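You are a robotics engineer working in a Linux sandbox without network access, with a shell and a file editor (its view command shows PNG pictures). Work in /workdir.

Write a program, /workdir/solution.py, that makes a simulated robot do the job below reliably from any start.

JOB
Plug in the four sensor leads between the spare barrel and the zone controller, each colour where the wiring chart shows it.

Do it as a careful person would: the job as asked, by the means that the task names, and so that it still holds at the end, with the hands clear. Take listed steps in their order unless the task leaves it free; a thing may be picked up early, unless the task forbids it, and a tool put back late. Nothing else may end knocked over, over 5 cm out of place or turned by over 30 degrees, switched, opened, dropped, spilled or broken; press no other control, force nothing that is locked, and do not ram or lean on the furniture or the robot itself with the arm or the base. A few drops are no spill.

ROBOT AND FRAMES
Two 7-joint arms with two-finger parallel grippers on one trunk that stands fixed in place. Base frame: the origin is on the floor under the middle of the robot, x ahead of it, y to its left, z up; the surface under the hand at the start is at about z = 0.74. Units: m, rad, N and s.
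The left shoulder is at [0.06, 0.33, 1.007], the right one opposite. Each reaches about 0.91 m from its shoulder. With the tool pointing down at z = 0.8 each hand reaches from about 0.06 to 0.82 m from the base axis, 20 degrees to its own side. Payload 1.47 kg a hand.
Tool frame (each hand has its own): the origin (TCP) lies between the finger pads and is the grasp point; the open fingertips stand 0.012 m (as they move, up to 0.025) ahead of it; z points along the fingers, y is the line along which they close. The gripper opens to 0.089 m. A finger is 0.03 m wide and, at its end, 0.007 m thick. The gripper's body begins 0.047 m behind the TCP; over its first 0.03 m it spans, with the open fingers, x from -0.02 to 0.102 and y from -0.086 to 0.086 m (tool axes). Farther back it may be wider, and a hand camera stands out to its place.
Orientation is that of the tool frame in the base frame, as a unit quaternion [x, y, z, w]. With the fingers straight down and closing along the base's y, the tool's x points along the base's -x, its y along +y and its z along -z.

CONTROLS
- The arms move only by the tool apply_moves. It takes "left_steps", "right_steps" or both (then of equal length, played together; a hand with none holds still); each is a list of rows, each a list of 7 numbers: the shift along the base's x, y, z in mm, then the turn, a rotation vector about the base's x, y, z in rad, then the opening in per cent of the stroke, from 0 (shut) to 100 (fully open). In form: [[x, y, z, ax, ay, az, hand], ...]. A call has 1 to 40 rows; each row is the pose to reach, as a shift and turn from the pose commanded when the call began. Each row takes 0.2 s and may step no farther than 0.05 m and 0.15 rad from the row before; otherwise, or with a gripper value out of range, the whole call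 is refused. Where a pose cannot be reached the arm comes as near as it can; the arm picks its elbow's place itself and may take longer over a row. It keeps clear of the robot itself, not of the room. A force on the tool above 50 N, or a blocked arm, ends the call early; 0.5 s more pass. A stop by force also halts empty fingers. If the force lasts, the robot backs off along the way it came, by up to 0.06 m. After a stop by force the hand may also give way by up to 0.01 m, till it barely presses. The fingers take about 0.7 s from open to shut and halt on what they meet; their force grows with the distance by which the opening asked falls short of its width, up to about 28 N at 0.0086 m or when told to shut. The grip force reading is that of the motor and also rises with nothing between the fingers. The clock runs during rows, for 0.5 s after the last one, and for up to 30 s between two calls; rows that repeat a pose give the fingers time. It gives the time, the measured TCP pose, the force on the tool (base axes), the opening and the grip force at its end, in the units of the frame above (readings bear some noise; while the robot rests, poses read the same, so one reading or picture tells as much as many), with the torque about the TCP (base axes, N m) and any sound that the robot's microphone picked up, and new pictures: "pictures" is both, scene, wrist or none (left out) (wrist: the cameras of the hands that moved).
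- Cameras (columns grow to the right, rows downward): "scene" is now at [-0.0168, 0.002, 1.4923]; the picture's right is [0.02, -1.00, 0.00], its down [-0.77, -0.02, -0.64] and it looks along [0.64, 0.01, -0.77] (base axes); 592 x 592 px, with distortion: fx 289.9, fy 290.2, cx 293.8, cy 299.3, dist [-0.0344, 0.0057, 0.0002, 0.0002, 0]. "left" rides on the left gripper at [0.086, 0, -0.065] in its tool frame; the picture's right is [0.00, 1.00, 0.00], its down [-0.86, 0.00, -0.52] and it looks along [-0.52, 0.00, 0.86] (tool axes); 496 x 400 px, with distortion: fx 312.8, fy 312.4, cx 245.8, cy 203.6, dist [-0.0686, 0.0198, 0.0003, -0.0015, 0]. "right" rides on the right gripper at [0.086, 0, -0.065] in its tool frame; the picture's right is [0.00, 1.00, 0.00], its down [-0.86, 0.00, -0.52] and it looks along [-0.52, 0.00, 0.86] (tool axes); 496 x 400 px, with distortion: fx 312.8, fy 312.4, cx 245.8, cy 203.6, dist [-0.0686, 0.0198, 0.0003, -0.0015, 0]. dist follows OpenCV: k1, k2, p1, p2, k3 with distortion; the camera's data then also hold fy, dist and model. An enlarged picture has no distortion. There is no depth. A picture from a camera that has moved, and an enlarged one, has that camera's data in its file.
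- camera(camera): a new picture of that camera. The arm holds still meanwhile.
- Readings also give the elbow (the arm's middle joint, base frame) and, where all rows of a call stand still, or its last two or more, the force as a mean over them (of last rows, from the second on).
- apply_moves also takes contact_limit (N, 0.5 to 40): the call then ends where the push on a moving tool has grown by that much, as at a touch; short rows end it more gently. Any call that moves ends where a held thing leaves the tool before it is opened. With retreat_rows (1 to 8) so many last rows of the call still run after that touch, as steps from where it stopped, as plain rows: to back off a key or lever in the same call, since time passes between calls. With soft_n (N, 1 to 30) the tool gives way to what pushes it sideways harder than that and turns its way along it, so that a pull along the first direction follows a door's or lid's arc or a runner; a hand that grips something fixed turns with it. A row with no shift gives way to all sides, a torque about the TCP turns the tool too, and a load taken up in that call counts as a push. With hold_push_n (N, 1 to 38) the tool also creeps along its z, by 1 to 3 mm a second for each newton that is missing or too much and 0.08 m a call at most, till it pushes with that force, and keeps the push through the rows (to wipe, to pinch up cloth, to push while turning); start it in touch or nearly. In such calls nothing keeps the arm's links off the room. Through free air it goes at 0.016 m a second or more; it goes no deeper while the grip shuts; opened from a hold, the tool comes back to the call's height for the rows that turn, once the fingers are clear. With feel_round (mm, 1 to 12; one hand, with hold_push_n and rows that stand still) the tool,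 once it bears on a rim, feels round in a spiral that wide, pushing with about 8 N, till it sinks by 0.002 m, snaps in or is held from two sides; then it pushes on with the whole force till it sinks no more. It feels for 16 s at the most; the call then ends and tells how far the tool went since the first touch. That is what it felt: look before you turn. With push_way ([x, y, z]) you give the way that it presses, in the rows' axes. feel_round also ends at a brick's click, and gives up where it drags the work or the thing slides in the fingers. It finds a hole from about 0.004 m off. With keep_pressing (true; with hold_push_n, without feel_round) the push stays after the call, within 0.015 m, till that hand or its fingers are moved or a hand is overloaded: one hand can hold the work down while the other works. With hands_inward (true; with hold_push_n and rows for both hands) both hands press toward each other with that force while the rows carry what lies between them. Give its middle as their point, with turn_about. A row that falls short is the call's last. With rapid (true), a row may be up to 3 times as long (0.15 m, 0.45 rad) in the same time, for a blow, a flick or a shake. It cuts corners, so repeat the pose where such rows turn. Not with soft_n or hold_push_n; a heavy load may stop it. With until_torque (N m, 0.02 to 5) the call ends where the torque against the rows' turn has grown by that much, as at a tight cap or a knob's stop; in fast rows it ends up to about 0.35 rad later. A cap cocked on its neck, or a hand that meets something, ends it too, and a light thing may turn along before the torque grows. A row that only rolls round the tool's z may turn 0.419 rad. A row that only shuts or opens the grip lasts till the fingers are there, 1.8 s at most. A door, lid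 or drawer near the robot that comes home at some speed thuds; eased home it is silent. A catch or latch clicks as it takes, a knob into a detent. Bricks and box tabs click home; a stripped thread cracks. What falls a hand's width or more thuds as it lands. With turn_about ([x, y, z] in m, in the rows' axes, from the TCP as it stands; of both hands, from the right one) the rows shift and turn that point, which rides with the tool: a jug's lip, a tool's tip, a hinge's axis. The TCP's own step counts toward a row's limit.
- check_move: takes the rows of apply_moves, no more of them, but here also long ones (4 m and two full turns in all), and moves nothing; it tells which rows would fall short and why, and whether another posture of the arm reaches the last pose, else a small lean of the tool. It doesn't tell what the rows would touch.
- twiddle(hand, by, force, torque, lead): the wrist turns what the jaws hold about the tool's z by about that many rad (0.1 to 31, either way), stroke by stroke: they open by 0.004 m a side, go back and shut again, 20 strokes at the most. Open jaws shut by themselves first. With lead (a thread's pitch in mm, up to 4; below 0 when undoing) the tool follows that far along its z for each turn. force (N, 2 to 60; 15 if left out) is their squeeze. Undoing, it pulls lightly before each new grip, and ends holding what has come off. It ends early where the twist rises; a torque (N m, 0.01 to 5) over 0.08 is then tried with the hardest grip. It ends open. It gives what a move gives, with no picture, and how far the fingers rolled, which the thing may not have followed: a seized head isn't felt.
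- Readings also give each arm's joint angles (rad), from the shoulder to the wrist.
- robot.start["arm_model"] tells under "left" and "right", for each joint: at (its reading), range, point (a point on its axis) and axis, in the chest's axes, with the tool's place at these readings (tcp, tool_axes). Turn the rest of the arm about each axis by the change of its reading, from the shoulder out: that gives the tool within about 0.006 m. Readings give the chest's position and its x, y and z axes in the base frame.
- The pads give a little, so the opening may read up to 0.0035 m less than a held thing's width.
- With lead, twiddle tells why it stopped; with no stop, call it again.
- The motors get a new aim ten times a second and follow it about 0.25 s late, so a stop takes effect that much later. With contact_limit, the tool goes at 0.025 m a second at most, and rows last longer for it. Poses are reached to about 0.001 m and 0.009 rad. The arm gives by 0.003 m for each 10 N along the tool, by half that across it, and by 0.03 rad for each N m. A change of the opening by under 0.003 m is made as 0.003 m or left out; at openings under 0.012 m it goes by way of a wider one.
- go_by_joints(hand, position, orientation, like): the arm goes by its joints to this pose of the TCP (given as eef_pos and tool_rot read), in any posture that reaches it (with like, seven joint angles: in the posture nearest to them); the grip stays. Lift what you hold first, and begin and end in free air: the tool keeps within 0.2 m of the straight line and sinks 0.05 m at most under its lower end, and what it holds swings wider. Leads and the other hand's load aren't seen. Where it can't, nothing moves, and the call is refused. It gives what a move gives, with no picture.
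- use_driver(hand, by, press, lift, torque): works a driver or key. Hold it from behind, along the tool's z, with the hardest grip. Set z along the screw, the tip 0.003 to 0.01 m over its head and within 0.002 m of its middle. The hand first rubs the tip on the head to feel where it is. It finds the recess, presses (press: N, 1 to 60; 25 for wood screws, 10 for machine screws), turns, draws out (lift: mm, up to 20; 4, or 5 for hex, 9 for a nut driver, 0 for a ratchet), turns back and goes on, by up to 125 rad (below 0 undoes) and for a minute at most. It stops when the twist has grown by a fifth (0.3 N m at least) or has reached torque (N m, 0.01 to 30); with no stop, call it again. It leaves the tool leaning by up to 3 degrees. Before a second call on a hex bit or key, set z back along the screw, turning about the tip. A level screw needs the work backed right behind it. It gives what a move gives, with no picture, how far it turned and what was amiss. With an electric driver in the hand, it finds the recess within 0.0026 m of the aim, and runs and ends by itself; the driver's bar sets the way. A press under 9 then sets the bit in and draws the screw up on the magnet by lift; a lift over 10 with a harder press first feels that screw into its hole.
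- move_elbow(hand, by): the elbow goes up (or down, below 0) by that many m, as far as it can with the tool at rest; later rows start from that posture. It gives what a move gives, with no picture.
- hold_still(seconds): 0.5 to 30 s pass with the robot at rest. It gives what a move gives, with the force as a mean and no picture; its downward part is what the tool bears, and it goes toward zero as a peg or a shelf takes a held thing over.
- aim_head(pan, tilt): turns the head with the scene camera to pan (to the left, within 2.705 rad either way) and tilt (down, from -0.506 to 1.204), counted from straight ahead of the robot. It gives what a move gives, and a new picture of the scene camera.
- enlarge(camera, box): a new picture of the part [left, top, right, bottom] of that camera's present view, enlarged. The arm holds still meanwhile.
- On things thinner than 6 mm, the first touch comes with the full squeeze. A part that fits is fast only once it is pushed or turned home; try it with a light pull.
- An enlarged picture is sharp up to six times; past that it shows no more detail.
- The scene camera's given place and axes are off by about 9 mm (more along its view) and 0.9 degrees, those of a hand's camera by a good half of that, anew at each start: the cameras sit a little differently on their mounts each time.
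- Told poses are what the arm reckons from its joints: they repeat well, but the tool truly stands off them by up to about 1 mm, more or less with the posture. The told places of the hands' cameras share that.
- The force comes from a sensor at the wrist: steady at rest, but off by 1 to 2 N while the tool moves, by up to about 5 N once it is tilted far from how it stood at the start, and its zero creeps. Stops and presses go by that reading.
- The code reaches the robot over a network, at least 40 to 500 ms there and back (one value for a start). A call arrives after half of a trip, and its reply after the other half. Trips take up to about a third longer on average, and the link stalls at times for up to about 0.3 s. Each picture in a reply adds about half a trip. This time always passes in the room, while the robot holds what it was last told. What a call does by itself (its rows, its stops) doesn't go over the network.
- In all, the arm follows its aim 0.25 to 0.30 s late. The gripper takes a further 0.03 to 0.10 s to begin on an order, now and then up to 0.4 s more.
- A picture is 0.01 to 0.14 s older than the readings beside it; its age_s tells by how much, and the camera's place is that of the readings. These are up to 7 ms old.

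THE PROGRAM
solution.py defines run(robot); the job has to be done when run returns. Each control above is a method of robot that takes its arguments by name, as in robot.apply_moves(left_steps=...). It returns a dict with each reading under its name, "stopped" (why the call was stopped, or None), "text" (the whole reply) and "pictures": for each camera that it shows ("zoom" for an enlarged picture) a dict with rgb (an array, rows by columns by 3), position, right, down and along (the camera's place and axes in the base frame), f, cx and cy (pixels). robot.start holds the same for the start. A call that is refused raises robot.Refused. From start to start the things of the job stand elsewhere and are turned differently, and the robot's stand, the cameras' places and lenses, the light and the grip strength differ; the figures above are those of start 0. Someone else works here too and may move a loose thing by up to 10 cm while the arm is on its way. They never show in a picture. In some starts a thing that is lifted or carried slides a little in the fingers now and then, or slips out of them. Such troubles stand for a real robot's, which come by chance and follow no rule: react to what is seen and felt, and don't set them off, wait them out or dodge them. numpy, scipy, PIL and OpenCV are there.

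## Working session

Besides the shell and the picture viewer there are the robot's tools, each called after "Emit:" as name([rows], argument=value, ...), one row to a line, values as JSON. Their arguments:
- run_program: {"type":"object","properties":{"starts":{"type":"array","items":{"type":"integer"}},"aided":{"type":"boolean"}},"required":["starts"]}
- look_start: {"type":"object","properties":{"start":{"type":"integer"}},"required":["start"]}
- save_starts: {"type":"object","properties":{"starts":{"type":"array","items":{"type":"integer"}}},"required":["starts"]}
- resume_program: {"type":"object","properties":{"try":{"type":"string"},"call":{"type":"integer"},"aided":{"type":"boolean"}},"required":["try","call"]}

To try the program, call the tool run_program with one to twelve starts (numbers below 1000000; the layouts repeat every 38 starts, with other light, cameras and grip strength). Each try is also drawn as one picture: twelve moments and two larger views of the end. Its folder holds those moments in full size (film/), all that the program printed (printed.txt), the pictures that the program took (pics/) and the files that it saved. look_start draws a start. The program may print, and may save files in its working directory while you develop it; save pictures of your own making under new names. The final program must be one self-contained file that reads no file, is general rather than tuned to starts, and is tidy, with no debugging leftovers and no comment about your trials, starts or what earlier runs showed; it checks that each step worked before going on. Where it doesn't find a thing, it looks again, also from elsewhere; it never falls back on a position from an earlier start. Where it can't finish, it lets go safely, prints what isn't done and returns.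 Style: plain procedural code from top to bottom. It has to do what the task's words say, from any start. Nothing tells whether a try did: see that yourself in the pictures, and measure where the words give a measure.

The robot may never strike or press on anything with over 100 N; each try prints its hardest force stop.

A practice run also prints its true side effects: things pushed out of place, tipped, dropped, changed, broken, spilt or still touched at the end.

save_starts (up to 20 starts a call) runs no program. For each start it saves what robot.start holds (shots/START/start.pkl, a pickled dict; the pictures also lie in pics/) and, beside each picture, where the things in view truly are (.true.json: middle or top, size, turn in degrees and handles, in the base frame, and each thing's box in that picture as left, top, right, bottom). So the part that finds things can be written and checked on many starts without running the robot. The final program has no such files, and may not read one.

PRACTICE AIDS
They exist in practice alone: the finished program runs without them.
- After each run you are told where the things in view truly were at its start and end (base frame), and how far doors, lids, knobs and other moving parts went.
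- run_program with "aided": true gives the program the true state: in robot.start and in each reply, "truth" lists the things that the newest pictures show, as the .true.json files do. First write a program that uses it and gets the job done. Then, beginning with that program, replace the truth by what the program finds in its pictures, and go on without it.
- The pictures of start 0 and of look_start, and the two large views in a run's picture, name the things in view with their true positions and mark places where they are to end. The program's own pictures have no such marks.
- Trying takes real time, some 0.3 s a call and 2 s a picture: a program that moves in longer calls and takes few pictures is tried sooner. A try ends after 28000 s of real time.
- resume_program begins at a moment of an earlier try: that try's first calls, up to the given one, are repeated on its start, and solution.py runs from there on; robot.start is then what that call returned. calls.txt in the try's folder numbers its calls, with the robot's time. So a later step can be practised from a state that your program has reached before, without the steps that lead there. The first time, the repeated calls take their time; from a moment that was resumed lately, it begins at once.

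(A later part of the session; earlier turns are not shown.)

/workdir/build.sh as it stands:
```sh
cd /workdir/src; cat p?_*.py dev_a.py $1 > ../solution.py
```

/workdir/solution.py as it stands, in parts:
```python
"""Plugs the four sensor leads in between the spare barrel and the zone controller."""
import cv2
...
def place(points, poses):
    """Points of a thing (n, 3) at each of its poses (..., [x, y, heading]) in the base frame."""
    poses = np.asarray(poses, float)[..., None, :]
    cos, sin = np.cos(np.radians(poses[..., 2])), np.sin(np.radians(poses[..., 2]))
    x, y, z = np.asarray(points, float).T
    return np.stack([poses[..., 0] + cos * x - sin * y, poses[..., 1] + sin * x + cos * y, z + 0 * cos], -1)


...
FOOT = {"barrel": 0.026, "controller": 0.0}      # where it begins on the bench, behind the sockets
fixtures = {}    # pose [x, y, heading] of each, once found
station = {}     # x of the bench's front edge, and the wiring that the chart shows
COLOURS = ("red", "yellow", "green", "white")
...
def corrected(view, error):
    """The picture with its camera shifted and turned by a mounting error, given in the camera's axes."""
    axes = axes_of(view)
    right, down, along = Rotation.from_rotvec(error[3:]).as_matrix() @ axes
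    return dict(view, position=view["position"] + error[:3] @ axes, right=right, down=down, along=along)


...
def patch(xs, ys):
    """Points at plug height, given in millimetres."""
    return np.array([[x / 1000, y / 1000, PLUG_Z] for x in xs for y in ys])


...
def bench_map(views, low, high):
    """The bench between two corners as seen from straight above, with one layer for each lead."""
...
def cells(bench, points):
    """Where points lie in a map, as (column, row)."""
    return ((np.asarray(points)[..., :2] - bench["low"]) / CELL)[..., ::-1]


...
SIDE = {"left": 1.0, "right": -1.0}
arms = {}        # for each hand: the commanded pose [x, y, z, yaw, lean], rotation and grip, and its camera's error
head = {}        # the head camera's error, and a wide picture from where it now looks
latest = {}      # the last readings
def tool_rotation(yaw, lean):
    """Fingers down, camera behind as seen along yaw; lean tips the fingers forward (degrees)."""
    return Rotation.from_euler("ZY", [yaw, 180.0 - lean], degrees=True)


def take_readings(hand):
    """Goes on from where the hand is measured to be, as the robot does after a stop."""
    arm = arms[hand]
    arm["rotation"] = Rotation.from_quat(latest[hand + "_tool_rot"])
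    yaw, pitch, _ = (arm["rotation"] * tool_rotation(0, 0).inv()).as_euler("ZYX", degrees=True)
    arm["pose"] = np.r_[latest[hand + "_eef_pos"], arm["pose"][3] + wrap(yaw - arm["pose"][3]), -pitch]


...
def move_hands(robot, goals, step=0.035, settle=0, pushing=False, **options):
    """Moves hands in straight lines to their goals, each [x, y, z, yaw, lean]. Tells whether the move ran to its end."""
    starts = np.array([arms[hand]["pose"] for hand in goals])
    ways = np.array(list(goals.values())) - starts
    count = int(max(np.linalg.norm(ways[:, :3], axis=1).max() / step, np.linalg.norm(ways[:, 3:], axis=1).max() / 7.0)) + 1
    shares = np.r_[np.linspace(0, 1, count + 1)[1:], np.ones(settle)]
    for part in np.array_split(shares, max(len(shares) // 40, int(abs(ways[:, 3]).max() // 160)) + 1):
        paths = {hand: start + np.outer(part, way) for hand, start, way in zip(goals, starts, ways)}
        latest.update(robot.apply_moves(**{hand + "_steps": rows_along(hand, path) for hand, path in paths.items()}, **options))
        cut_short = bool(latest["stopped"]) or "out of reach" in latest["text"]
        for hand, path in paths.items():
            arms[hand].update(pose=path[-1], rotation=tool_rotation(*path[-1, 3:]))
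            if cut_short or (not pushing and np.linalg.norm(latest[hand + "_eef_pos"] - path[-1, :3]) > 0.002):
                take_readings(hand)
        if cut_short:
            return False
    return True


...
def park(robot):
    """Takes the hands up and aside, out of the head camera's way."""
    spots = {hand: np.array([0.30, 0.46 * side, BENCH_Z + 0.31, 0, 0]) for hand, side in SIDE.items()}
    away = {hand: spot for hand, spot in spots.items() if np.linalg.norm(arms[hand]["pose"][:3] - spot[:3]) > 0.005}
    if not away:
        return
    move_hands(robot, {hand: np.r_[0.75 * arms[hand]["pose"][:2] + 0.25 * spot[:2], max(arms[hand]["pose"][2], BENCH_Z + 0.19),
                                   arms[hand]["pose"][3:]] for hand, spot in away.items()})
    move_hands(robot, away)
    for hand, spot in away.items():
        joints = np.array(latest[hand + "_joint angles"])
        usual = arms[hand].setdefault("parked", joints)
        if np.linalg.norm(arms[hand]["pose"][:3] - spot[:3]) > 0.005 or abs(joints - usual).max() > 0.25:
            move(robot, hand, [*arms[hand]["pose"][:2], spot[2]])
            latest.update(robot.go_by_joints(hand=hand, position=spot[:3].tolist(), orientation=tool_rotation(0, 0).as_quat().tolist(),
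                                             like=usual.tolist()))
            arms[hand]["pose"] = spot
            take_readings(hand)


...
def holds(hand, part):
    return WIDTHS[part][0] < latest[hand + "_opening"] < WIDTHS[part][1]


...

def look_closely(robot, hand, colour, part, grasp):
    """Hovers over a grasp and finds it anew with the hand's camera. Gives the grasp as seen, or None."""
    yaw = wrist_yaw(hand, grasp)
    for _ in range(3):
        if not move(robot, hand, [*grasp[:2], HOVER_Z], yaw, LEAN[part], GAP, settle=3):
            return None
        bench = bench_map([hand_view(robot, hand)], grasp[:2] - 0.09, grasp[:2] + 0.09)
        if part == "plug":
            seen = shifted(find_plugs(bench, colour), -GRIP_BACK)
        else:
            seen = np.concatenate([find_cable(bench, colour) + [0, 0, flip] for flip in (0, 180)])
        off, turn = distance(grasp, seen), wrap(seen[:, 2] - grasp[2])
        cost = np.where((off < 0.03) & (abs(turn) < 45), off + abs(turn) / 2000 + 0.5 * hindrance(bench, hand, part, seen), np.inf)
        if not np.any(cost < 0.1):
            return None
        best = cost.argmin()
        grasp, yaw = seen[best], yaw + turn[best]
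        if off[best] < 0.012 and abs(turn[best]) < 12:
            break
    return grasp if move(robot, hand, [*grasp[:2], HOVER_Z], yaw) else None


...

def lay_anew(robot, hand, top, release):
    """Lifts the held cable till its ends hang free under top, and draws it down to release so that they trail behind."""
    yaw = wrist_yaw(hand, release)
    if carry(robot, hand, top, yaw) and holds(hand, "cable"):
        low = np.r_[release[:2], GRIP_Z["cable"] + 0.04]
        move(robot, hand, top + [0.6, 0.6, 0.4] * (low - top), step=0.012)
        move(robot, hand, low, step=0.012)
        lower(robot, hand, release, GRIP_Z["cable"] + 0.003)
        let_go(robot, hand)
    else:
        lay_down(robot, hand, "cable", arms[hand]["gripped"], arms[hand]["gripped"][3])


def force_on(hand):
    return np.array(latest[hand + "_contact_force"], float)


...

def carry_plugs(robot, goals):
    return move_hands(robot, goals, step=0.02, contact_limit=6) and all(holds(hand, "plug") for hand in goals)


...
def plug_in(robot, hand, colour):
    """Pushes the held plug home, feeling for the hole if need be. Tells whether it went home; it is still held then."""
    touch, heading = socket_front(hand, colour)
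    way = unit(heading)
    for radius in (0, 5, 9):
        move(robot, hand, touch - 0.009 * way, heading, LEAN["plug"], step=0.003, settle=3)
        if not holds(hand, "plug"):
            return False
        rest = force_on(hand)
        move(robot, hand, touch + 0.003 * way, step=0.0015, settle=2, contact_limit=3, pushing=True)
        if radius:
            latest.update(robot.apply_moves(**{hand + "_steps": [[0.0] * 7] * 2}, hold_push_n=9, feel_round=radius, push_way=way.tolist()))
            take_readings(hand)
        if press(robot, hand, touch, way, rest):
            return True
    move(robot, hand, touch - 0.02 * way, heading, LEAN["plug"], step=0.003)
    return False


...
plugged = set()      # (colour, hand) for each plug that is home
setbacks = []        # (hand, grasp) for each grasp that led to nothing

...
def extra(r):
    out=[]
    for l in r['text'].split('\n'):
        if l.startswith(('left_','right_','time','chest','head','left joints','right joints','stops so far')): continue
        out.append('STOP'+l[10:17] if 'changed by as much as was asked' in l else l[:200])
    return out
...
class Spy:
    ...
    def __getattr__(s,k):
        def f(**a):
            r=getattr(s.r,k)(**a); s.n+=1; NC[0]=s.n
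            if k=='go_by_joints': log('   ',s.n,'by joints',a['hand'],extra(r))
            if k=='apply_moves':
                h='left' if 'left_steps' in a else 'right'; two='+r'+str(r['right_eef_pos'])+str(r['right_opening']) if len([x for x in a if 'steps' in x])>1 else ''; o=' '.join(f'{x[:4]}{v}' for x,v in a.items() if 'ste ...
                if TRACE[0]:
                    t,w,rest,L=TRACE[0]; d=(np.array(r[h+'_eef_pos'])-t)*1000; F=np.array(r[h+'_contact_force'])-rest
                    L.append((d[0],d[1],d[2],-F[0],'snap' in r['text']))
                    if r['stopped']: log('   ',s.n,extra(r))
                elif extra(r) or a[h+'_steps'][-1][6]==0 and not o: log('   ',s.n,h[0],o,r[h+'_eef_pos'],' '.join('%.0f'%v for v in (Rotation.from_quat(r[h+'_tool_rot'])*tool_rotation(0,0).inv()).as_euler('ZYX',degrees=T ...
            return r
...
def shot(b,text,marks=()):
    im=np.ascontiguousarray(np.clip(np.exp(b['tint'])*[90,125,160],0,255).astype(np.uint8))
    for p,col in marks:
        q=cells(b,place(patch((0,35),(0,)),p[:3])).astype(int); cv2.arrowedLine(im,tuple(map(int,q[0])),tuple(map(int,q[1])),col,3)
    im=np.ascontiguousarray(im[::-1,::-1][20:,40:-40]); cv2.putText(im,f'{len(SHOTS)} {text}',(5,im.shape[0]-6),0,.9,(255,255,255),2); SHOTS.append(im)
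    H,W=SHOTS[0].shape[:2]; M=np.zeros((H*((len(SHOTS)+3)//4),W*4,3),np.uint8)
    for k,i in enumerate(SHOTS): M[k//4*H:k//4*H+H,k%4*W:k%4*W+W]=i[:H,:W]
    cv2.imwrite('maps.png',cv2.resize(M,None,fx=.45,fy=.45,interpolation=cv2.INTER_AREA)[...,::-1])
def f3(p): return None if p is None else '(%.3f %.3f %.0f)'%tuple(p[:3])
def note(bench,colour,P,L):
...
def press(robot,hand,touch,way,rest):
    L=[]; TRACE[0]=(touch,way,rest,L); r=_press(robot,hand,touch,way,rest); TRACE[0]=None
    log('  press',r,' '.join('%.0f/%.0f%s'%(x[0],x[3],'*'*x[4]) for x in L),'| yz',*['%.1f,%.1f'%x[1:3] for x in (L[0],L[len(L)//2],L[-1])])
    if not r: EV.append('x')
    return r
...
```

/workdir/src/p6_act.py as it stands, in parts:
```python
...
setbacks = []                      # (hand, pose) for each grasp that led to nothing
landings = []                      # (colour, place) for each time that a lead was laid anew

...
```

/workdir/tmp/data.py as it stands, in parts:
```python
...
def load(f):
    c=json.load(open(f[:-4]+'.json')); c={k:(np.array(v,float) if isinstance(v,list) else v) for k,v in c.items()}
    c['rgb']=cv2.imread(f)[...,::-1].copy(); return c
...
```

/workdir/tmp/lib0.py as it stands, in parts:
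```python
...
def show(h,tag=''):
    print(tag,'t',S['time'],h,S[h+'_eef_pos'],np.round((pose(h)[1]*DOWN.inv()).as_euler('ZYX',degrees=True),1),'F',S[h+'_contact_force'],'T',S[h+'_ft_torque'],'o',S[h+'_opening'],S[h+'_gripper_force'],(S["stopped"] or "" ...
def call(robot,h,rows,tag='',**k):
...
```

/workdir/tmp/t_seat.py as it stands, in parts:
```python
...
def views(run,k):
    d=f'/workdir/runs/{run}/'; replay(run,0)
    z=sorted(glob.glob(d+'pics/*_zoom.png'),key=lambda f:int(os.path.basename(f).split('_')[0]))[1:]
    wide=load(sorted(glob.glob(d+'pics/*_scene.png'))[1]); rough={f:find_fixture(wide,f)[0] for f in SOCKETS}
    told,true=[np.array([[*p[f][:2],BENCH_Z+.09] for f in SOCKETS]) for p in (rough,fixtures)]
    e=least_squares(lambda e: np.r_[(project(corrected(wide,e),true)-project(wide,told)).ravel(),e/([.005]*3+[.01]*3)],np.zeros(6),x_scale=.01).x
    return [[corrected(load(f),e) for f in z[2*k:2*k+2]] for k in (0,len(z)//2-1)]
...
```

View /workdir/tmp/a.png

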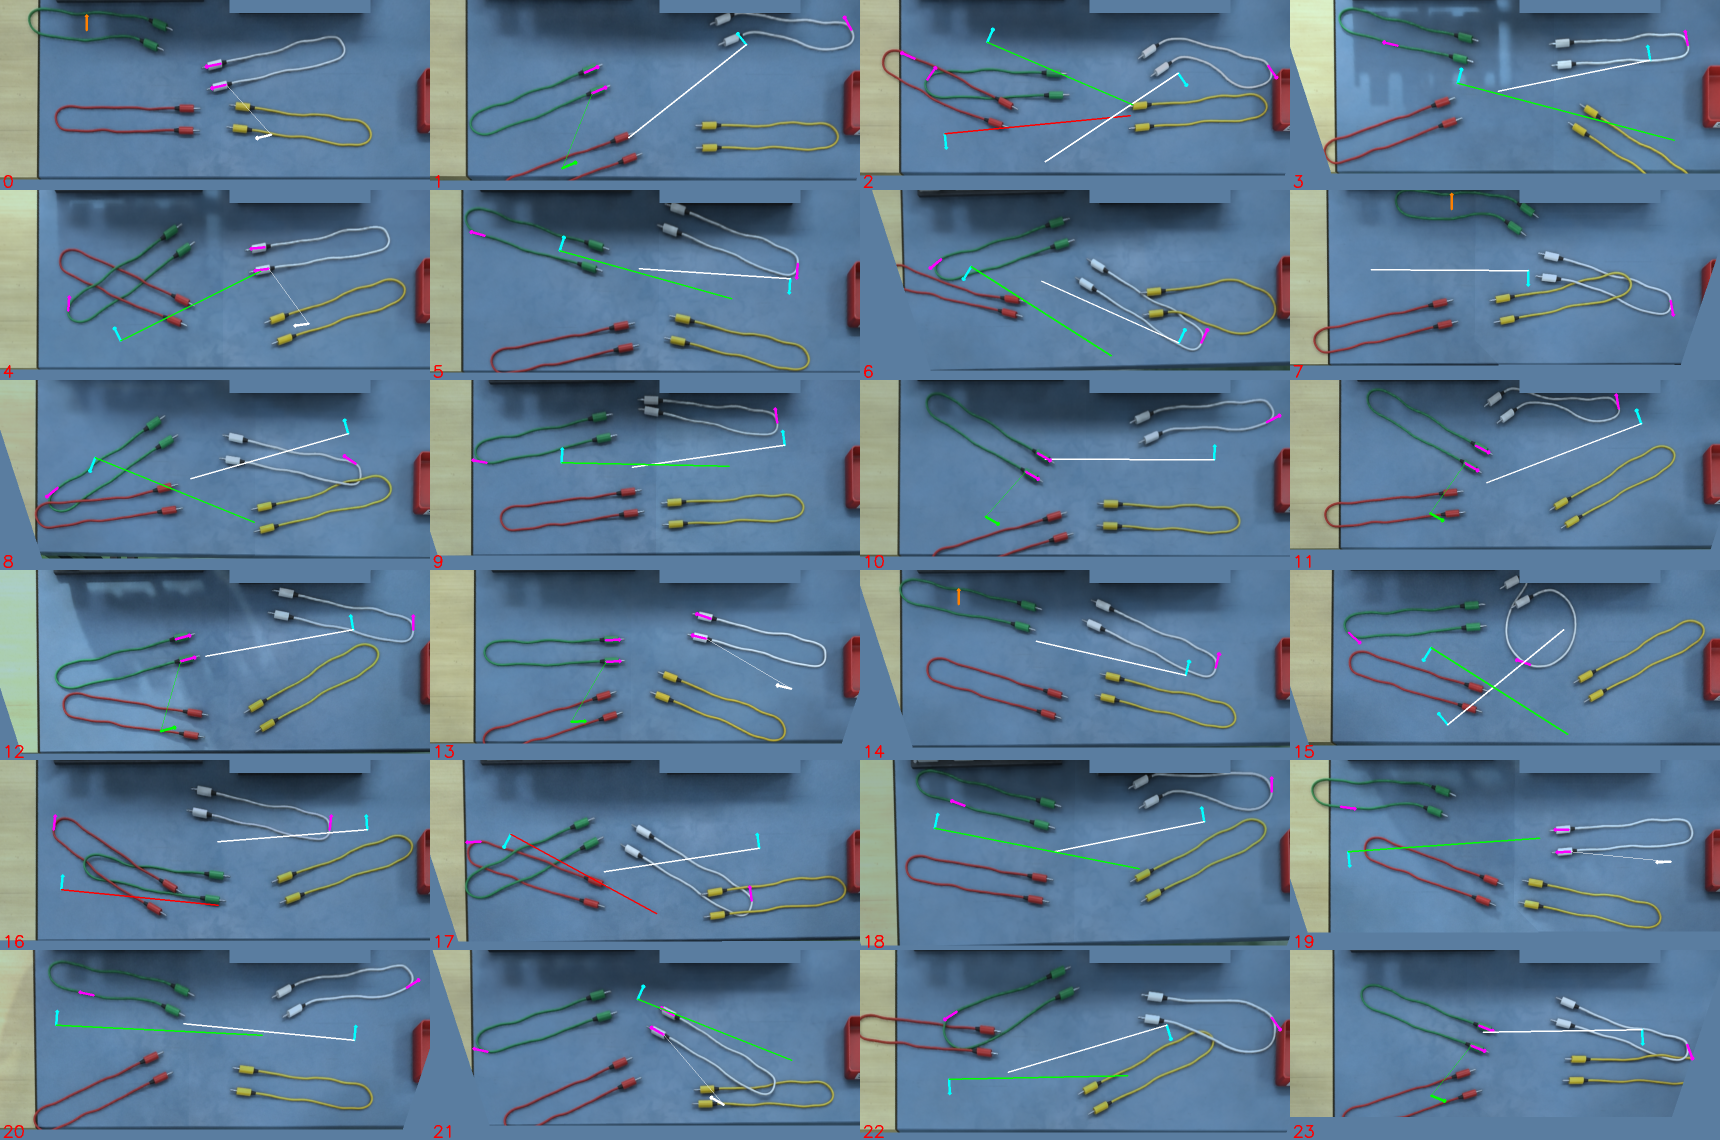

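```bash
cd /workdir && cat > src/dev_a.py <<'E'
import pickle, re
MOST_STEPS=15
LOG=open('log.txt','w')
def log(*a): print(*a,file=LOG,flush=True)
def extra(r):
    out=[]
    for l in r['text'].split('\n'):
        if l.startswith(('left_','right_','time','chest','head','left joints','right joints','stops so far')): continue
        out.append('STOP'+l[10:17] if 'changed by as much as was asked' in l else l[:200])
    return out
TRACE=[None]
def ypr(r,h): return (Rotation.from_quat(r[h+'_tool_rot'])*tool_rotation(0,0).inv()).as_euler('ZYX',degrees=True)
class Spy:
    def __init__(s,r): s.r=r; s.start=r.start; s.Refused=r.Refused; s.n=0
    def __getattr__(s,k):
        def f(**a):
            try: r=getattr(s.r,k)(**a)
            except s.r.Refused as e: log('  REFUSED',k,str(e)[:200]); EV.append('REFUSED'); raise
            s.n+=1; NC[0]=s.n
            if k=='go_by_joints': log('   ',s.n,'by joints',a['hand'],extra(r))
            if k=='apply_moves':
                h='left' if 'left_steps' in a else 'right'; two='+r'+str(r['right_eef_pos'])+str(r['right_opening']) if len([x for x in a if 'steps' in x])>1 else ''; o=' '.join(f'{x[:4]}{v}' for x,v in a.items() if 'steps' not in x and x!='push_way')
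                if TRACE[0]:
                    t,w,rest,L=TRACE[0]; d=(np.array(r[h+'_eef_pos'])-t)*1000; F=np.array(r[h+'_contact_force'])-rest
                    L.append((d[0],d[1],d[2],-F[0],'snap' in r['text'],F[1],F[2],*ypr(r,h),*r[h+'_ft_torque']))
                    if r['stopped']: log('   ',s.n,extra(r))
                elif extra(r) or a[h+'_steps'][-1][6]==0 and not o: log('   ',s.n,h[0],o,r[h+'_eef_pos'],' '.join('%.0f'%v for v in ypr(r,h)),'o',r[h+'_opening'],two,*extra(r))
            return r
        return f
SHOTS=[]; NC=[0]; EV=[]; PRESS=[]; MAPS=[]
def shot(b,text,marks=(),lines=()):
    im=np.ascontiguousarray(np.clip(np.exp(b['tint'])*[90,125,160],0,255).astype(np.uint8))
    for p,col in marks:
        q=cells(b,place(patch((0,35),(0,)),p[:3])).astype(int); cv2.arrowedLine(im,tuple(map(int,q[0])),tuple(map(int,q[1])),col,3)
    for p,q in lines: cv2.line(im,*[tuple(map(int,cells(b,x))) for x in (p,q)],(0,255,255),1)
    im=np.ascontiguousarray(im[::-1,::-1][20:,40:-40]); cv2.putText(im,f'{len(SHOTS)} {text}',(5,im.shape[0]-6),0,.9,(255,255,255),2); SHOTS.append(im)
    H,W=SHOTS[0].shape[:2]; M=np.zeros((H*((len(SHOTS)+3)//4),W*4,3),np.uint8)
    for k,i in enumerate(SHOTS): M[k//4*H:k//4*H+H,k%4*W:k%4*W+W]=i[:H,:W]
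    cv2.imwrite('maps.png',cv2.resize(M,None,fx=.45,fy=.45,interpolation=cv2.INTER_AREA)[...,::-1])
def f3(p): return None if p is None else '(%.3f %.3f %.0f)'%tuple(p[:3])
_next=next_plan
def next_plan(bench,standing):
    pickle.dump(dict(fixtures=fixtures,station=station,head=head['error'],errors={h:arms[h]['error'] for h in SIDE},parked={h:arms[h].get('parked') for h in SIDE},plugged=plugged,standing=standing,setbacks=setbacks,landings=landings,tries={(a.__name__,c):n for (a,c),n in tries.items() if a},call=NC[0]),open(f'state{len(SHOTS)}.pkl','wb'))
    P=c,a,A=_next(bench,standing); n=len(SHOTS)
    if a is None: log(n,'call',NC[0],'END',sorted(standing-plugged)); shot(bench,'end'); return P
    tag=A[0][0]+a.__name__[0].upper(); EV.append(tag)
    if a.__name__=='connect':
        log(n,'call',NC[0],tag,'%.2f'%c,*[h+f3(g) for h,g in A[1].items()],f3(A[2])); shot(bench,tag+' '+list(A[1])[0],[(g,(255,0,255)) for g in A[1].values()]+([] if A[2] is None else [(A[2],(0,255,255))]))
    elif a.__name__=='lay_anew':
        log(n,'call',NC[0],tag,'%.2f'%c,A[1],*map(f3,A[2:])); shot(bench,tag+' '+A[1],[(A[2],(255,0,255)),(A[4],(0,255,255))],[A[3:]])
    else: log(n,'call',NC[0],tag,'%.2f'%c,A[1],*map(f3,A[2:])); shot(bench,tag+' '+A[1],[(p,(255,128,0)) for p in A[2:]])
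    return P
def spy_on(name,tag):
    f=globals()[name]
    def g(*a,**k):
        r=f(*a,**k)
        if r is None or r is False: log('  FAILED',name); EV.append(tag)
        return r
    globals()[name]=g
_press=press
def press(robot,hand,touch,way,rest):
    L=[]; TRACE[0]=(touch,way,rest,L); n=NC[0]; r=_press(robot,hand,touch,way,rest); TRACE[0]=None
    log('  press',n,hand[0],r,' '.join('%.0f/%.0f%s'%(x[0],x[3],'*'*x[4]) for x in L),'| yz',*['%.1f,%.1f'%x[1:3] for x in (L[0],L[len(L)//2],L[-1])])
    PRESS.append((n,hand,r,L)); pickle.dump(PRESS,open('press.pkl','wb'))
    if not r: EV.append('x')
    return r
spy_on('look_closely','(look)'); spy_on('take','(take)'); spy_on('plug_in','(plug)'); spy_on('carry_plugs','(carry)'); spy_on('lower','(low)')
_run=run
def run(robot):
    robot=Spy(robot); _run(robot); log(fixtures,station)
    print(len(plugged),' '.join(EV),latest['time'])
E
cat > tmp/replay.py <<'E'
from data import *
import time,sys,re
for f in sorted(glob.glob('/workdir/src/p?_*.py')): exec(open(f).read())
CC=dict(zip(COLOURS,((255,0,0),(255,255,0),(0,255,0),(255,255,255))))
def replay(run,k):
    """map k of a run; sets the state too"""
    d=f'/workdir/runs/{run}/'; S=pickle.load(open(d+f'state{k}.pkl','rb')); fixtures.update(S['fixtures']); station.update(S['station'])
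    plugged.clear(); plugged.update(S['plugged']); setbacks[:]=S['setbacks']; landings[:]=S['landings']; tries.clear(); tries.update({(globals()[a],c):n for (a,c),n in S['tries'].items()})
    z=sorted(glob.glob(d+'pics/*_zoom.png'),key=lambda f:int(os.path.basename(f).split('_')[0]))[1:]
    face=max(p[0] for p in fixtures.values())
    return bench_map([corrected(load(f),S['head']) for f in z[2*k:2*k+2]],(station['edge']-.03,fixtures['controller'][1]-.3),(face+.05,fixtures['barrel'][1]+.33))
def pic(b): return np.ascontiguousarray(np.clip(np.exp(b['tint'])*[90,125,160],0,255).astype(np.uint8))
E
./build.sh && python -c "import ast;ast.parse(open('solution.py').read())" && cp -r src tmp/src_024
```

```text
(no output)
```

Emit:
run_program(starts=[0,7,14,17,5,2,4,30,29,24], aided=true)

```text
start 0: the program ran to its end; ended at 865 s after 341 calls; force stops 0; side effects: sensor lead green a on the floor; sensor lead green b on the floor; picture: runs/024_start0/film.png
truly, at the start (base frame, m): red sensor lead middle [0.45, 0.225, 0.743]; red sensor plug middle [0.425, 0.077, 0.746], turned 120.0 degrees; red sensor plug middle [0.469, 0.076, 0.746], turned 176.0 degrees; yellow sensor lead middle [0.432, -0.174, 0.743]; yellow sensor plug middle [0.428, -0.025, 0.746], turned 169.0 degrees; yellow sensor plug middle [0.472, -0.03, 0.746], turned 168.0 degrees; green sensor lead middle [0.64, 0.283, 0.743]; green sensor plug middle [0.595, 0.148, 0.746], turned 117.0 degrees; green sensor plug middle [0.635, 0.131, 0.746], turned 68.0 degrees; white sensor lead middle [0.569, -0.123, 0.743]; white sensor plug middle [0.512, 0.015, 0.746], turned -177.0 degrees; white sensor plug middle [0.555, 0.026, 0.746], turned 30.0 degrees
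truly, at the end (base frame, m): red sensor lead middle [0.573, 0.087, 0.762]; red sensor plug middle [0.648, 0.292, 0.802], turned -107.0 degrees; red sensor plug middle [0.648, -0.118, 0.778], turned -92.0 degrees; yellow sensor lead middle [0.522, 0.081, 0.766]; yellow sensor plug middle [0.648, 0.226, 0.802], turned -90.0 degrees; yellow sensor plug middle [0.648, -0.06, 0.778], turned 93.0 degrees; green sensor lead middle [0.21, 0.117, 0.035]; green sensor plug middle [0.395, -0.003, 0.007], turned 51.0 degrees; green sensor plug middle [0.136, 0.336, 0.007], turned -174.0 degrees; white sensor lead middle [0.563, -0.044, 0.761]; white sensor plug middle [0.648, -0.176, 0.778], turned -77.0 degrees; white sensor plug middle [0.648, 0.094, 0.802], turned 83.0 degrees; brass die middle [0.51, -0.617, 0.848], turned -90.0 degrees; red scrap tray middle [0.475, -0.432, 0.755], turned -90.0 degrees; knurled die nut middle [0.51, -0.617, 0.811], turned -90.0 degrees; red tape gun middle [0.539, 0.662, 0.769], turned 5.0 degrees
Not done: the green lead isn't plugged into socket 3 of the barrel.
Not done: the green lead isn't plugged into socket D of the controller.
6 wC gR gL rC yC (look) (take) yL yC (look) (take) yL yC (look) (take) yC 864.6

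start 7: the program ran to its end; ended at 986 s after 391 calls; force stops 0; side effects: none; picture: runs/024_start7/film.png
truly, at the start (base frame, m): red sensor lead middle [0.252, 0.191, 0.743]; red sensor plug middle [0.262, 0.042, 0.746], turned 133.0 degrees; red sensor plug middle [0.305, 0.051, 0.746], turned -170.0 degrees; yellow sensor lead middle [0.322, -0.219, 0.744]; yellow sensor plug middle [0.271, -0.079, 0.746], turned -172.0 degrees; yellow sensor plug middle [0.313, -0.071, 0.746], turned -172.0 degrees; green sensor lead middle [0.503, 0.027, 0.743]; green sensor plug middle [0.454, -0.1, 0.746], turned 59.0 degrees; green sensor plug middle [0.49, -0.125, 0.746], turned 115.0 degrees; white sensor lead middle [0.337, -0.308, 0.743]; white sensor plug middle [0.355, -0.164, 0.747], turned -178.0 degrees; white sensor plug middle [0.399, -0.169, 0.746], turned -9.0 degrees; red scrap tray middle [0.325, -0.532, 0.755], turned -90.0 degrees; empty spool middle [0.798, -0.368, 0.963], turned 93.0 degrees
truly, at the end (base frame, m): red sensor lead middle [0.416, -0.013, 0.768]; red sensor plug middle [0.498, 0.192, 0.802], turned -92.0 degrees; red sensor plug middle [0.498, -0.217, 0.778], turned -102.0 degrees; yellow sensor lead middle [0.374, -0.013, 0.759]; yellow sensor plug middle [0.498, 0.126, 0.802], turned -86.0 degrees; yellow sensor plug middle [0.498, -0.16, 0.778], turned -88.0 degrees; green sensor lead middle [0.433, -0.141, 0.763]; green sensor plug middle [0.498, 0.06, 0.802], turned 103.0 degrees; green sensor plug middle [0.498, -0.334, 0.778], turned 91.0 degrees; white sensor lead middle [0.422, -0.14, 0.761]; white sensor plug middle [0.498, -0.006, 0.802], turned -86.0 degrees; white sensor plug middle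 [0.498, -0.276, 0.778], turned -80.0 degrees; red scrap tray middle [0.325, -0.532, 0.755], turned -90.0 degrees; red tape gun middle [0.389, 0.562, 0.769], turned 5.0 degrees; brass die middle [0.36, -0.717, 0.848], turned -90.0 degrees; knurled die nut middle [0.36, -0.717, 0.811], turned -90.0 degrees
8 gR gL gL gC yL wL (take) yL wL (low) (take) wL wC yC (look) (take) yC rC 984.5

start 14: the program ran to its end; ended at 739 s after 332 calls; force stops 0; side effects: none; picture: runs/024_start14/film.png
truly, at the start (base frame, m): red sensor lead middle [0.36, 0.262, 0.743]; red sensor plug middle [0.294, 0.128, 0.746], turned 103.0 degrees; red sensor plug middle [0.335, 0.114, 0.746], turned 159.0 degrees; yellow sensor lead middle [0.311, -0.136, 0.743]; yellow sensor plug middle [0.326, 0.012, 0.746], turned 162.0 degrees; yellow sensor plug middle [0.369, 0.002, 0.746], turned 161.0 degrees; green sensor lead middle [0.529, 0.315, 0.743]; green sensor plug middle [0.471, 0.178, 0.746], turned -9.0 degrees; green sensor plug middle [0.513, 0.165, 0.746], turned 35.0 degrees; white sensor lead middle [0.432, -0.105, 0.743]; white sensor plug middle [0.474, 0.038, 0.746], turned 144.0 degrees; white sensor plug middle [0.513, 0.019, 0.746], turned -9.0 degrees; red scrap tray middle [0.375, -0.382, 0.755], turned -90.0 degrees
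truly, at the end (base frame, m): red sensor lead middle [0.471, 0.138, 0.762]; red sensor plug middle [0.548, 0.342, 0.802], turned -93.0 degrees; red sensor plug middle [0.548, -0.067, 0.778], turned -108.0 degrees; yellow sensor lead middle [0.432, 0.125, 0.77]; yellow sensor plug middle [0.548, -0.01, 0.778], turned -89.0 degrees; yellow sensor plug middle [0.548, 0.276, 0.802], turned -86.0 degrees; green sensor lead middle [0.473, 0.014, 0.767]; green sensor plug middle [0.548, 0.21, 0.802], turned 92.0 degrees; green sensor plug middle [0.548, -0.183, 0.778], turned -99.0 degrees; white sensor lead middle [0.473, 0.016, 0.758]; white sensor plug middle [0.548, -0.126, 0.778], turned -87.0 degrees; white sensor plug middle [0.548, 0.145, 0.802], turned 86.0 degrees; brass die middle [0.41, -0.567, 0.848], turned -90.0 degrees; knurled die nut middle [0.41, -0.567, 0.811], turned -90.0 degrees; red scrap tray middle [0.375, -0.382, 0.755], turned -90.0 degrees; die head leaflet middle [0.599, -0.607, 0.873], turned -90.0 degrees
8 wL wC gR gL gL gC rC yC 738.8

start 17: the program ran to its end; ended at 1206 s after 471 calls; force stops 0; side effects: none; picture: runs/024_start17/film.png
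truly, at the start (base frame, m): red sensor lead middle [0.329, 0.261, 0.743]; red sensor plug middle [0.257, 0.127, 0.746], turned 120.0 degrees; red sensor plug middle [0.299, 0.117, 0.747], turned 169.0 degrees; yellow sensor lead middle [0.27, -0.261, 0.743]; yellow sensor plug middle [0.23, -0.116, 0.747], turned -114.0 degrees; yellow sensor plug middle [0.275, -0.112, 0.747], turned -110.0 degrees; green sensor lead middle [0.335, 0.269, 0.745]; green sensor plug middle [0.376, 0.126, 0.746], turned -155.0 degrees; green sensor plug middle [0.415, 0.143, 0.746], turned -160.0 degrees; white sensor lead middle [0.302, -0.089, 0.743]; white sensor plug middle [0.359, 0.048, 0.746], turned -18.0 degrees; white sensor plug middle [0.397, 0.025, 0.746], turned 26.0 degrees
truly, at the end (base frame, m): red sensor lead middle [0.405, 0.091, 0.769]; red sensor plug middle [0.498, -0.117, 0.778], turned -92.0 degrees; red sensor plug middle [0.498, 0.292, 0.802], turned 91.0 degrees; yellow sensor lead middle [0.382, 0.07, 0.769]; yellow sensor plug middle [0.498, -0.059, 0.778], turned -86.0 degrees; yellow sensor plug middle [0.498, 0.226, 0.802], turned -88.0 degrees; green sensor lead middle [0.424, -0.031, 0.767]; green sensor plug middle [0.498, 0.16, 0.802], turned -94.0 degrees; green sensor plug middle [0.498, -0.234, 0.778], turned -93.0 degrees; white sensor lead middle [0.391, -0.031, 0.758]; white sensor plug middle [0.498, -0.176, 0.778], turned -85.0 degrees; white sensor plug middle [0.498, 0.095, 0.802], turned 84.0 degrees; brass die middle [0.36, -0.617, 0.848], turned -90.0 degrees; knurled die nut middle [0.36, -0.617, 0.811], turned -90.0 degrees; red scrap tray middle [0.325, -0.432, 0.755], turned -90.0 degrees; red tape gun middle [0.389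, 0.662, 0.769], turned 5.0 degrees
8 wL wL wC rL rL rL yL yL gL gC yL (low) (take) rL rC yL yC 1206.0

start 5: the program ran to its end; ended at 990 s after 423 calls; force stops 1, the hardest at 62 N; side effects: none; picture: runs/024_start5/film.png
truly, at the start (base frame, m): red sensor lead middle [0.371, 0.204, 0.743]; red sensor plug middle [0.378, 0.055, 0.746], turned 151.0 degrees; red sensor plug middle [0.421, 0.063, 0.746], turned -172.0 degrees; yellow sensor lead middle [0.381, -0.192, 0.743]; yellow sensor plug middle [0.392, -0.043, 0.746], turned 164.0 degrees; yellow sensor plug middle [0.435, -0.052, 0.746], turned 163.0 degrees; green sensor lead middle [0.601, 0.259, 0.743]; green sensor plug middle [0.534, 0.125, 0.746], turned 150.0 degrees; green sensor plug middle [0.576, 0.112, 0.746], turned 4.0 degrees; white sensor lead middle [0.578, -0.175, 0.743]; white sensor plug middle [0.609, -0.029, 0.746], turned 149.0 degrees; white sensor plug middle [0.65, -0.044, 0.746], turned -4.0 degrees
truly, at the end (base frame, m): red sensor lead middle [0.571, 0.088, 0.762]; red sensor plug middle [0.648, 0.292, 0.802], turned -93.0 degrees; red sensor plug middle [0.648, -0.117, 0.778], turned -98.0 degrees; yellow sensor lead middle [0.537, 0.075, 0.77]; yellow sensor plug middle [0.648, -0.06, 0.778], turned -90.0 degrees; yellow sensor plug middle [0.648, 0.226, 0.802], turned -90.0 degrees; green sensor lead middle [0.577, -0.032, 0.768]; green sensor plug middle [0.648, -0.233, 0.778], turned 82.0 degrees; green sensor plug middle [0.648, 0.16, 0.802], turned 88.0 degrees; white sensor lead middle [0.561, -0.034, 0.76]; white sensor plug middle [0.648, -0.176, 0.778], turned -86.0 degrees; white sensor plug middle [0.648, 0.095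, 0.802], turned 87.0 degrees; brass die middle [0.51, -0.616, 0.848], turned -90.0 degrees; red scrap tray middle [0.475, -0.431, 0.755], turned -90.0 degrees; knurled die nut middle [0.51, -0.616, 0.811], turned -90.0 degrees; red tape gun middle [0.539, 0.662, 0.769], turned 5.0 degrees
8 wL wC gL gL gR gL gL gC x yC (look) (take) rC yC 990.1

start 2: the program ran to its end; ended at 1204 s after 471 calls; force stops 0; side effects: none; picture: runs/024_start2/film.png
truly, at the start (base frame, m): red sensor lead middle [0.465, 0.255, 0.744]; red sensor plug middle [0.381, 0.132, 0.746], turned 156.0 degrees; red sensor plug middle [0.421, 0.112, 0.746], turned 148.0 degrees; yellow sensor lead middle [0.413, -0.303, 0.743]; yellow sensor plug middle [0.375, -0.158, 0.746], turned -177.0 degrees; yellow sensor plug middle [0.419, -0.154, 0.746], turned -178.0 degrees; green sensor lead middle [0.463, 0.161, 0.743]; green sensor plug middle [0.439, 0.011, 0.746], turned 166.0 degrees; green sensor plug middle [0.483, 0.016, 0.746], turned 3.0 degrees; white sensor lead middle [0.513, -0.319, 0.743]; white sensor plug middle [0.492, -0.198, 0.746], turned -153.0 degrees; white sensor plug middle [0.528, -0.173, 0.746], turned 49.0 degrees; red scrap tray middle [0.425, -0.482, 0.755], turned -90.0 degrees
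truly, at the end (base frame, m): red sensor lead middle [0.508, 0.04, 0.76]; red sensor plug middle [0.598, -0.167, 0.778], turned -94.0 degrees; red sensor plug middle [0.598, 0.242, 0.802], turned -93.0 degrees; yellow sensor lead middle [0.514, 0.031, 0.76]; yellow sensor plug middle [0.598, -0.11, 0.778], turned -84.0 degrees; yellow sensor plug middle [0.598, 0.176, 0.802], turned 61.0 degrees; green sensor lead middle [0.521, -0.079, 0.771]; green sensor plug middle [0.598, 0.11, 0.802], turned -92.0 degrees; green sensor plug middle [0.598, -0.283, 0.778], turned -94.0 degrees; white sensor lead middle [0.497, -0.054, 0.767]; white sensor plug middle [0.598, -0.226, 0.778], turned 83.0 degrees; white sensor plug middle [0.598, 0.044, 0.802], turned 88.0 degrees; red scrap tray middle [0.424, -0.487, 0.755], turned -93.0 degrees; brass die middle [0.46, -0.667, 0.848], turned -90.0 degrees; knurled die nut middle [0.46, -0.667, 0.811], turned -90.0 degrees; red tape gun middle [0.489, 0.612, 0.769], turned 5.0 degrees
8 rL rC (look) (take) rL rC gL yC wL gC (low) (take) gC wC (look) (take) wC (look) (take) wL wC 1203.0

start 4: the program did not end by itself; ended at 6 s after 3 calls; force stops 0; side effects: none; picture: runs/024_start4/film.png
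truly, at the start (base frame, m): red sensor lead middle [0.507, 0.225, 0.744]; red sensor plug middle [0.424, 0.099, 0.746], turned -21.0 degrees; red sensor plug middle [0.465, 0.083, 0.747], turned -171.0 degrees; yellow sensor lead middle [0.456, -0.248, 0.743]; yellow sensor plug middle [0.386, -0.116, 0.746], turned -164.0 degrees; yellow sensor plug middle [0.428, -0.101, 0.746], turned -165.0 degrees; green sensor lead middle [0.5, 0.216, 0.744]; green sensor plug middle [0.566, 0.082, 0.746], turned -146.0 degrees; green sensor plug middle [0.602, 0.107, 0.746], turned -146.0 degrees; white sensor lead middle [0.573, -0.213, 0.743]; white sensor plug middle [0.525, -0.072, 0.746], turned 180.0 degrees; white sensor plug middle [0.568, -0.064, 0.746], turned 27.0 degrees
truly, at the end (base frame, m): red sensor lead middle [0.507, 0.225, 0.744]; red sensor plug middle [0.424, 0.099, 0.746], turned -21.0 degrees; red sensor plug middle [0.465, 0.083, 0.747], turned -171.0 degrees; yellow sensor lead middle [0.456, -0.248, 0.743]; yellow sensor plug middle [0.386, -0.116, 0.746], turned -164.0 degrees; yellow sensor plug middle [0.428, -0.101, 0.746], turned -165.0 degrees; green sensor lead middle [0.5, 0.216, 0.744]; green sensor plug middle [0.566, 0.082, 0.746], turned -146.0 degrees; green sensor plug middle [0.602, 0.107, 0.746], turned -146.0 degrees; white sensor lead middle [0.573, -0.213, 0.743]; white sensor plug middle [0.525, -0.072, 0.746], turned 180.0 degrees; white sensor plug middle [0.568, -0.064, 0.746], turned 27.0 degrees; brass die middle [0.51, -0.616, 0.848], turned -90.0 degrees; red scrap tray middle [0.475, -0.431, 0.755], turned -90.0 degrees; knurled die nut middle [0.51, -0.616, 0.811], turned -90.0 degrees; red tape gun middle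 [0.539, 0.662, 0.769], turned 5.0 degrees

start 30: the program ran to its end; ended at 960 s after 397 calls; force stops 0; side effects: none; picture: runs/024_start30/film.png
truly, at the start (base frame, m): red sensor lead middle [0.386, 0.167, 0.743]; red sensor plug middle [0.32, 0.033, 0.746], turned 103.0 degrees; red sensor plug middle [0.361, 0.02, 0.746], turned 159.0 degrees; yellow sensor lead middle [0.358, -0.207, 0.743]; yellow sensor plug middle [0.327, -0.061, 0.746], turned 180.0 degrees; yellow sensor plug middle [0.371, -0.058, 0.746], turned 179.0 degrees; green sensor lead middle [0.492, 0.047, 0.743]; green sensor plug middle [0.559, -0.087, 0.746], turned -145.0 degrees; green sensor plug middle [0.593, -0.059, 0.746], turned -145.0 degrees; white sensor lead middle [0.552, -0.159, 0.743]; white sensor plug middle [0.474, -0.039, 0.746], turned -171.0 degrees; white sensor plug middle [0.512, -0.018, 0.746], turned 134.0 degrees
truly, at the end (base frame, m): red sensor lead middle [0.508, 0.039, 0.773]; red sensor plug middle [0.598, 0.242, 0.802], turned -91.0 degrees; red sensor plug middle [0.598, -0.167, 0.778], turned -162.0 degrees; yellow sensor lead middle [0.487, 0.03, 0.763]; yellow sensor plug middle [0.598, -0.11, 0.778], turned -89.0 degrees; yellow sensor plug middle [0.598, 0.176, 0.802], turned -24.0 degrees; green sensor lead middle [0.525, -0.086, 0.766]; green sensor plug middle [0.598, 0.11, 0.802], turned -92.0 degrees; green sensor plug middle [0.598, -0.283, 0.778], turned 90.0 degrees; white sensor lead middle [0.511, -0.081, 0.757]; white sensor plug middle [0.598, -0.226, 0.778], turned 81.0 degrees; white sensor plug middle [0.598, 0.045, 0.802], turned 84.0 degrees; red scrap tray middle [0.425, -0.481,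 0.755], turned -90.0 degrees; brass die middle [0.46, -0.666, 0.848], turned -90.0 degrees; knurled die nut middle [0.46, -0.666, 0.811], turned -90.0 degrees; red tape gun middle [0.489, 0.612, 0.769], turned 5.0 degrees
8 wL (low) (take) gL (take) wL (low) (take) wR (low) wL gL wC gR (low) gL gL gC rC yC 958.6

start 29: the program ran to its end; ended at 1185 s after 424 calls; force stops 0; side effects: none; picture: runs/024_start29/film.png
truly, at the start (base frame, m): red sensor lead middle [0.381, 0.324, 0.743]; red sensor plug middle [0.397, 0.175, 0.746], turned 136.0 degrees; red sensor plug middle [0.44, 0.186, 0.746], turned -168.0 degrees; yellow sensor lead middle [0.471, -0.141, 0.743]; yellow sensor plug middle [0.382, -0.02, 0.746], turned -147.0 degrees; yellow sensor plug middle [0.42, -0.001, 0.746], turned 37.0 degrees; green sensor lead middle [0.633, 0.14, 0.743]; green sensor plug middle [0.589, -0.003, 0.746], turned 159.0 degrees; green sensor plug middle [0.632, -0.009, 0.746], turned 13.0 degrees; white sensor lead middle [0.417, -0.178, 0.744]; white sensor plug middle [0.496, -0.05, 0.747], turned -49.0 degrees; white sensor plug middle [0.53, -0.082, 0.747], turned 148.0 degrees; red scrap tray middle [0.475, -0.382, 0.755], turned -90.0 degrees
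truly, at the end (base frame, m): red sensor lead middle [0.581, 0.142, 0.763]; red sensor plug middle [0.648, 0.342, 0.802], turned -90.0 degrees; red sensor plug middle [0.648, -0.067, 0.778], turned -90.0 degrees; yellow sensor lead middle [0.535, 0.133, 0.762]; yellow sensor plug middle [0.648, -0.01, 0.778], turned -87.0 degrees; yellow sensor plug middle [0.648, 0.276, 0.802], turned 87.0 degrees; green sensor lead middle [0.578, 0.014, 0.763]; green sensor plug middle [0.648, 0.21, 0.802], turned -93.0 degrees; green sensor plug middle [0.648, -0.183, 0.778], turned 166.0 degrees; white sensor lead middle [0.531, -0.007, 0.774]; white sensor plug middle [0.648, 0.144, 0.802], turned -91.0 degrees; white sensor plug middle [0.648, -0.126, 0.778], turned 90.0 degrees; brass die middle [0.51, -0.567, 0.848], turned -90.0 degrees; knurled die nut middle [0.51, -0.567, 0.811], turned -90.0 degrees; red scrap tray middle [0.475, -0.382, 0.755], turned -90.0 degrees
8 gR gL gC rC (look) (take) rC yL yC (low) (take) yL yC wL wL wC 1183.5

start 24: the program ran to its end; ended at 950 s after 401 calls; force stops 0; side effects: sensor lead green b on the floor; picture: runs/024_start24/film.png
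truly, at the start (base frame, m): red sensor lead middle [0.328, 0.262, 0.743]; red sensor plug middle [0.267, 0.127, 0.746], turned 151.0 degrees; red sensor plug middle [0.298, 0.117, 0.747], turned 174.0 degrees; yellow sensor lead middle [0.33, -0.235, 0.743]; yellow sensor plug middle [0.276, -0.096, 0.746], turned -170.0 degrees; yellow sensor plug middle [0.319, -0.086, 0.746], turned -169.0 degrees; green sensor lead middle [0.403, 0.118, 0.743]; green sensor plug middle [0.475, -0.013, 0.746], turned 156.0 degrees; green sensor plug middle [0.51, 0.014, 0.746], turned 90.0 degrees; white sensor lead middle [0.297, -0.15, 0.747]; white sensor plug middle [0.341, -0.013, 0.746], turned 143.0 degrees; white sensor plug middle [0.382, -0.029, 0.746], turned 5.0 degrees; empty spool middle [0.798, -0.268, 0.963], turned 93.0 degrees; red scrap tray middle [0.325, -0.431, 0.755], turned -90.0 degrees; empty spool middle [0.798, -0.169, 0.791], turned -90.0 degrees
truly, at the end (base frame, m): red sensor lead middle [0.296, 0.271, 0.743]; red sensor plug middle [0.26, 0.127, 0.747], turned 164.0 degrees; red sensor plug middle [0.277, 0.125, 0.747], turned 162.0 degrees; yellow sensor lead middle [0.336, 0.064, 0.756]; yellow sensor plug middle [0.498, -0.06, 0.778], turned -86.0 degrees; yellow sensor plug middle [0.343, 0.237, 0.747], turned -79.0 degrees; white sensor lead middle [0.372, -0.026, 0.763]; white sensor plug middle [0.498, 0.094, 0.802], turned -87.0 degrees; white sensor plug middle [0.498, -0.175, 0.778], turned 87.0 degrees; brass die middle [0.36, -0.616, 0.848], turned -90.0 degrees; knurled die nut middle [0.36, -0.616, 0.811], turned -90.0 degrees; red scrap tray middle [0.325, -0.431, 0.755], turned -90.0 degrees; red tape gun middle [0.389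, 0.662, 0.769], turned 5.0 degrees; die head leaflet middle [0.549, -0.657, 0.873], turned -90.0 degrees
Not done: the red lead isn't plugged into socket 1 of the barrel.
Not done: the red lead isn't plugged into socket B of the controller.
Not done: the yellow lead isn't plugged into socket 2 of the barrel.
Not done: the green lead isn't plugged into socket 3 of the barrel.
Not done: the green lead isn't plugged into socket D of the controller.
3 gL gL gC (low) (take) gC (low) (take) gC (low) (take) gL (low) (take) gL wL wC gR (low) gR gR gL yL yC x x x (plug) yC 949.5
```

```bash
cd /workdir
cat runs/024_start4/printed.txt | tail -20; cat runs/024_start4/calls.txt; echo ---; grep -v "^  press" runs/024_start0/log.txt | cut -c1-170 | head -24; echo ---; grep -n -B3 -A3 "50 N\|force" runs/024_start5/log.txt | cut -c1-260 | head -30
```

```text
1 1.3 s apply_moves
2 3.8 s apply_moves
3 5.2 s aim_head
---
0 call 18 wC 2.68 right(0.511 -0.000 -258) left(0.554 0.011 99) (0.401 -0.080 -258)
    25 r  [0.5143, 0.0036, 0.7671] 100 -6 0 o 0.0129 
    33 l  [0.5564, 0.0131, 0.7675] 95 -6 0 o 0.0129 
    40 r  [0.6087, -0.1767, 0.7987] -0 -6 -0 o 0.0129 
    57 l  [0.6088, 0.0957, 0.8231] -0 -6 0 o 0.0129 
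    76 by joints right []
1 call 78 gR 0.79 left (0.621 0.278 0)
    79 l  [0.6206, 0.2771, 0.8497] -0 -20 0 o 0.0 
    83 l  [0.5552, 0.278, 0.8496] -0 -20 0 o 0.0 
2 call 88 gL 0.77 left (0.557 0.353 78) (0.427 -0.058 1) (0.377 0.308 8)
    93 l cont3 [0.5639, 0.3484, 0.7657] 78 -0 -0 o 0.0221  STOP row 10
    94 l  [0.5639, 0.3484, 0.7657] 78 -0 -0 o 0.0036 
    97 l  [0.3961, 0.1611, 0.9937] 8 -0 0 o 0.0031 
    98 l  [0.376, 0.3072, 0.8049] 8 -0 0 o 0.0031 
    104 l  [0.3, 0.4597, 1.05] -0 -0 -0 o 0.0221  heard: thud, thud
3 call 106 rC 0.08 left(0.401 0.097 279) right(0.464 0.090 -90) (0.341 0.257 279)
    113 l  [0.4068, 0.0977, 0.7669] -78 -6 0 o 0.0132 
    123 r  [0.4628, 0.1013, 0.7672] -78 -6 -0 o 0.0129 
    130 l  [0.6084, 0.293, 0.8217] 0 -6 0 o 0.0129 
    131 l cont3 [0.6235, 0.2935, 0.8222] 0 -6 0 o 0.0129  STOP row 13
    147 r  [0.6079, -0.1176, 0.7983] -0 -6 -0 o 0.0129 
    148 r cont3 [0.6223, -0.1175, 0.7988] -0 -6 -0 o 0.0129  STOP row 13
    167 by joints left []
4 call 169 yC 0.09 right(0.420 -0.041 -279) left(0.465 -0.046 81) (0.340 -0.211 -279)
---
46-  press 237 r False 4/1 4/5 4/9 4/14 5/16 5/19 6/23 6/25 6/29 6/31 5/3 | yz 0.3,-1.1 0.3,-2.0 0.4,-3.1
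47-    249 r  [0.6094, -0.233, 0.7992] 0 -6 -0 o 0.0129 
48-    251 r hold9 feel5 [0.6341, -0.2333, 0.8009] 0 -5 -1 o 0.0129  the right tool went since the first touch: [0.0066, -0.0001, 0.002] stopped in row 2 (right hand): it sank and bears again, or is held from two sides; the commanded pose is now the measured o
49:    263 ['stopped in row 2 (right hand): the force on the tool passed its limit at 62 N (the readings are from after the stop); the commanded pose is now the measured one']
50-  press 251 r True 12/6 12/10 12/14 13/17 13/20 13/24 13/25 16/21 17/24 21/23* 21/17 21/-1 21/9 | yz 0.1,0.6 0.2,1.0 0.1,-1.5
51-    270 by joints left []
52-    272 by joints right []
```

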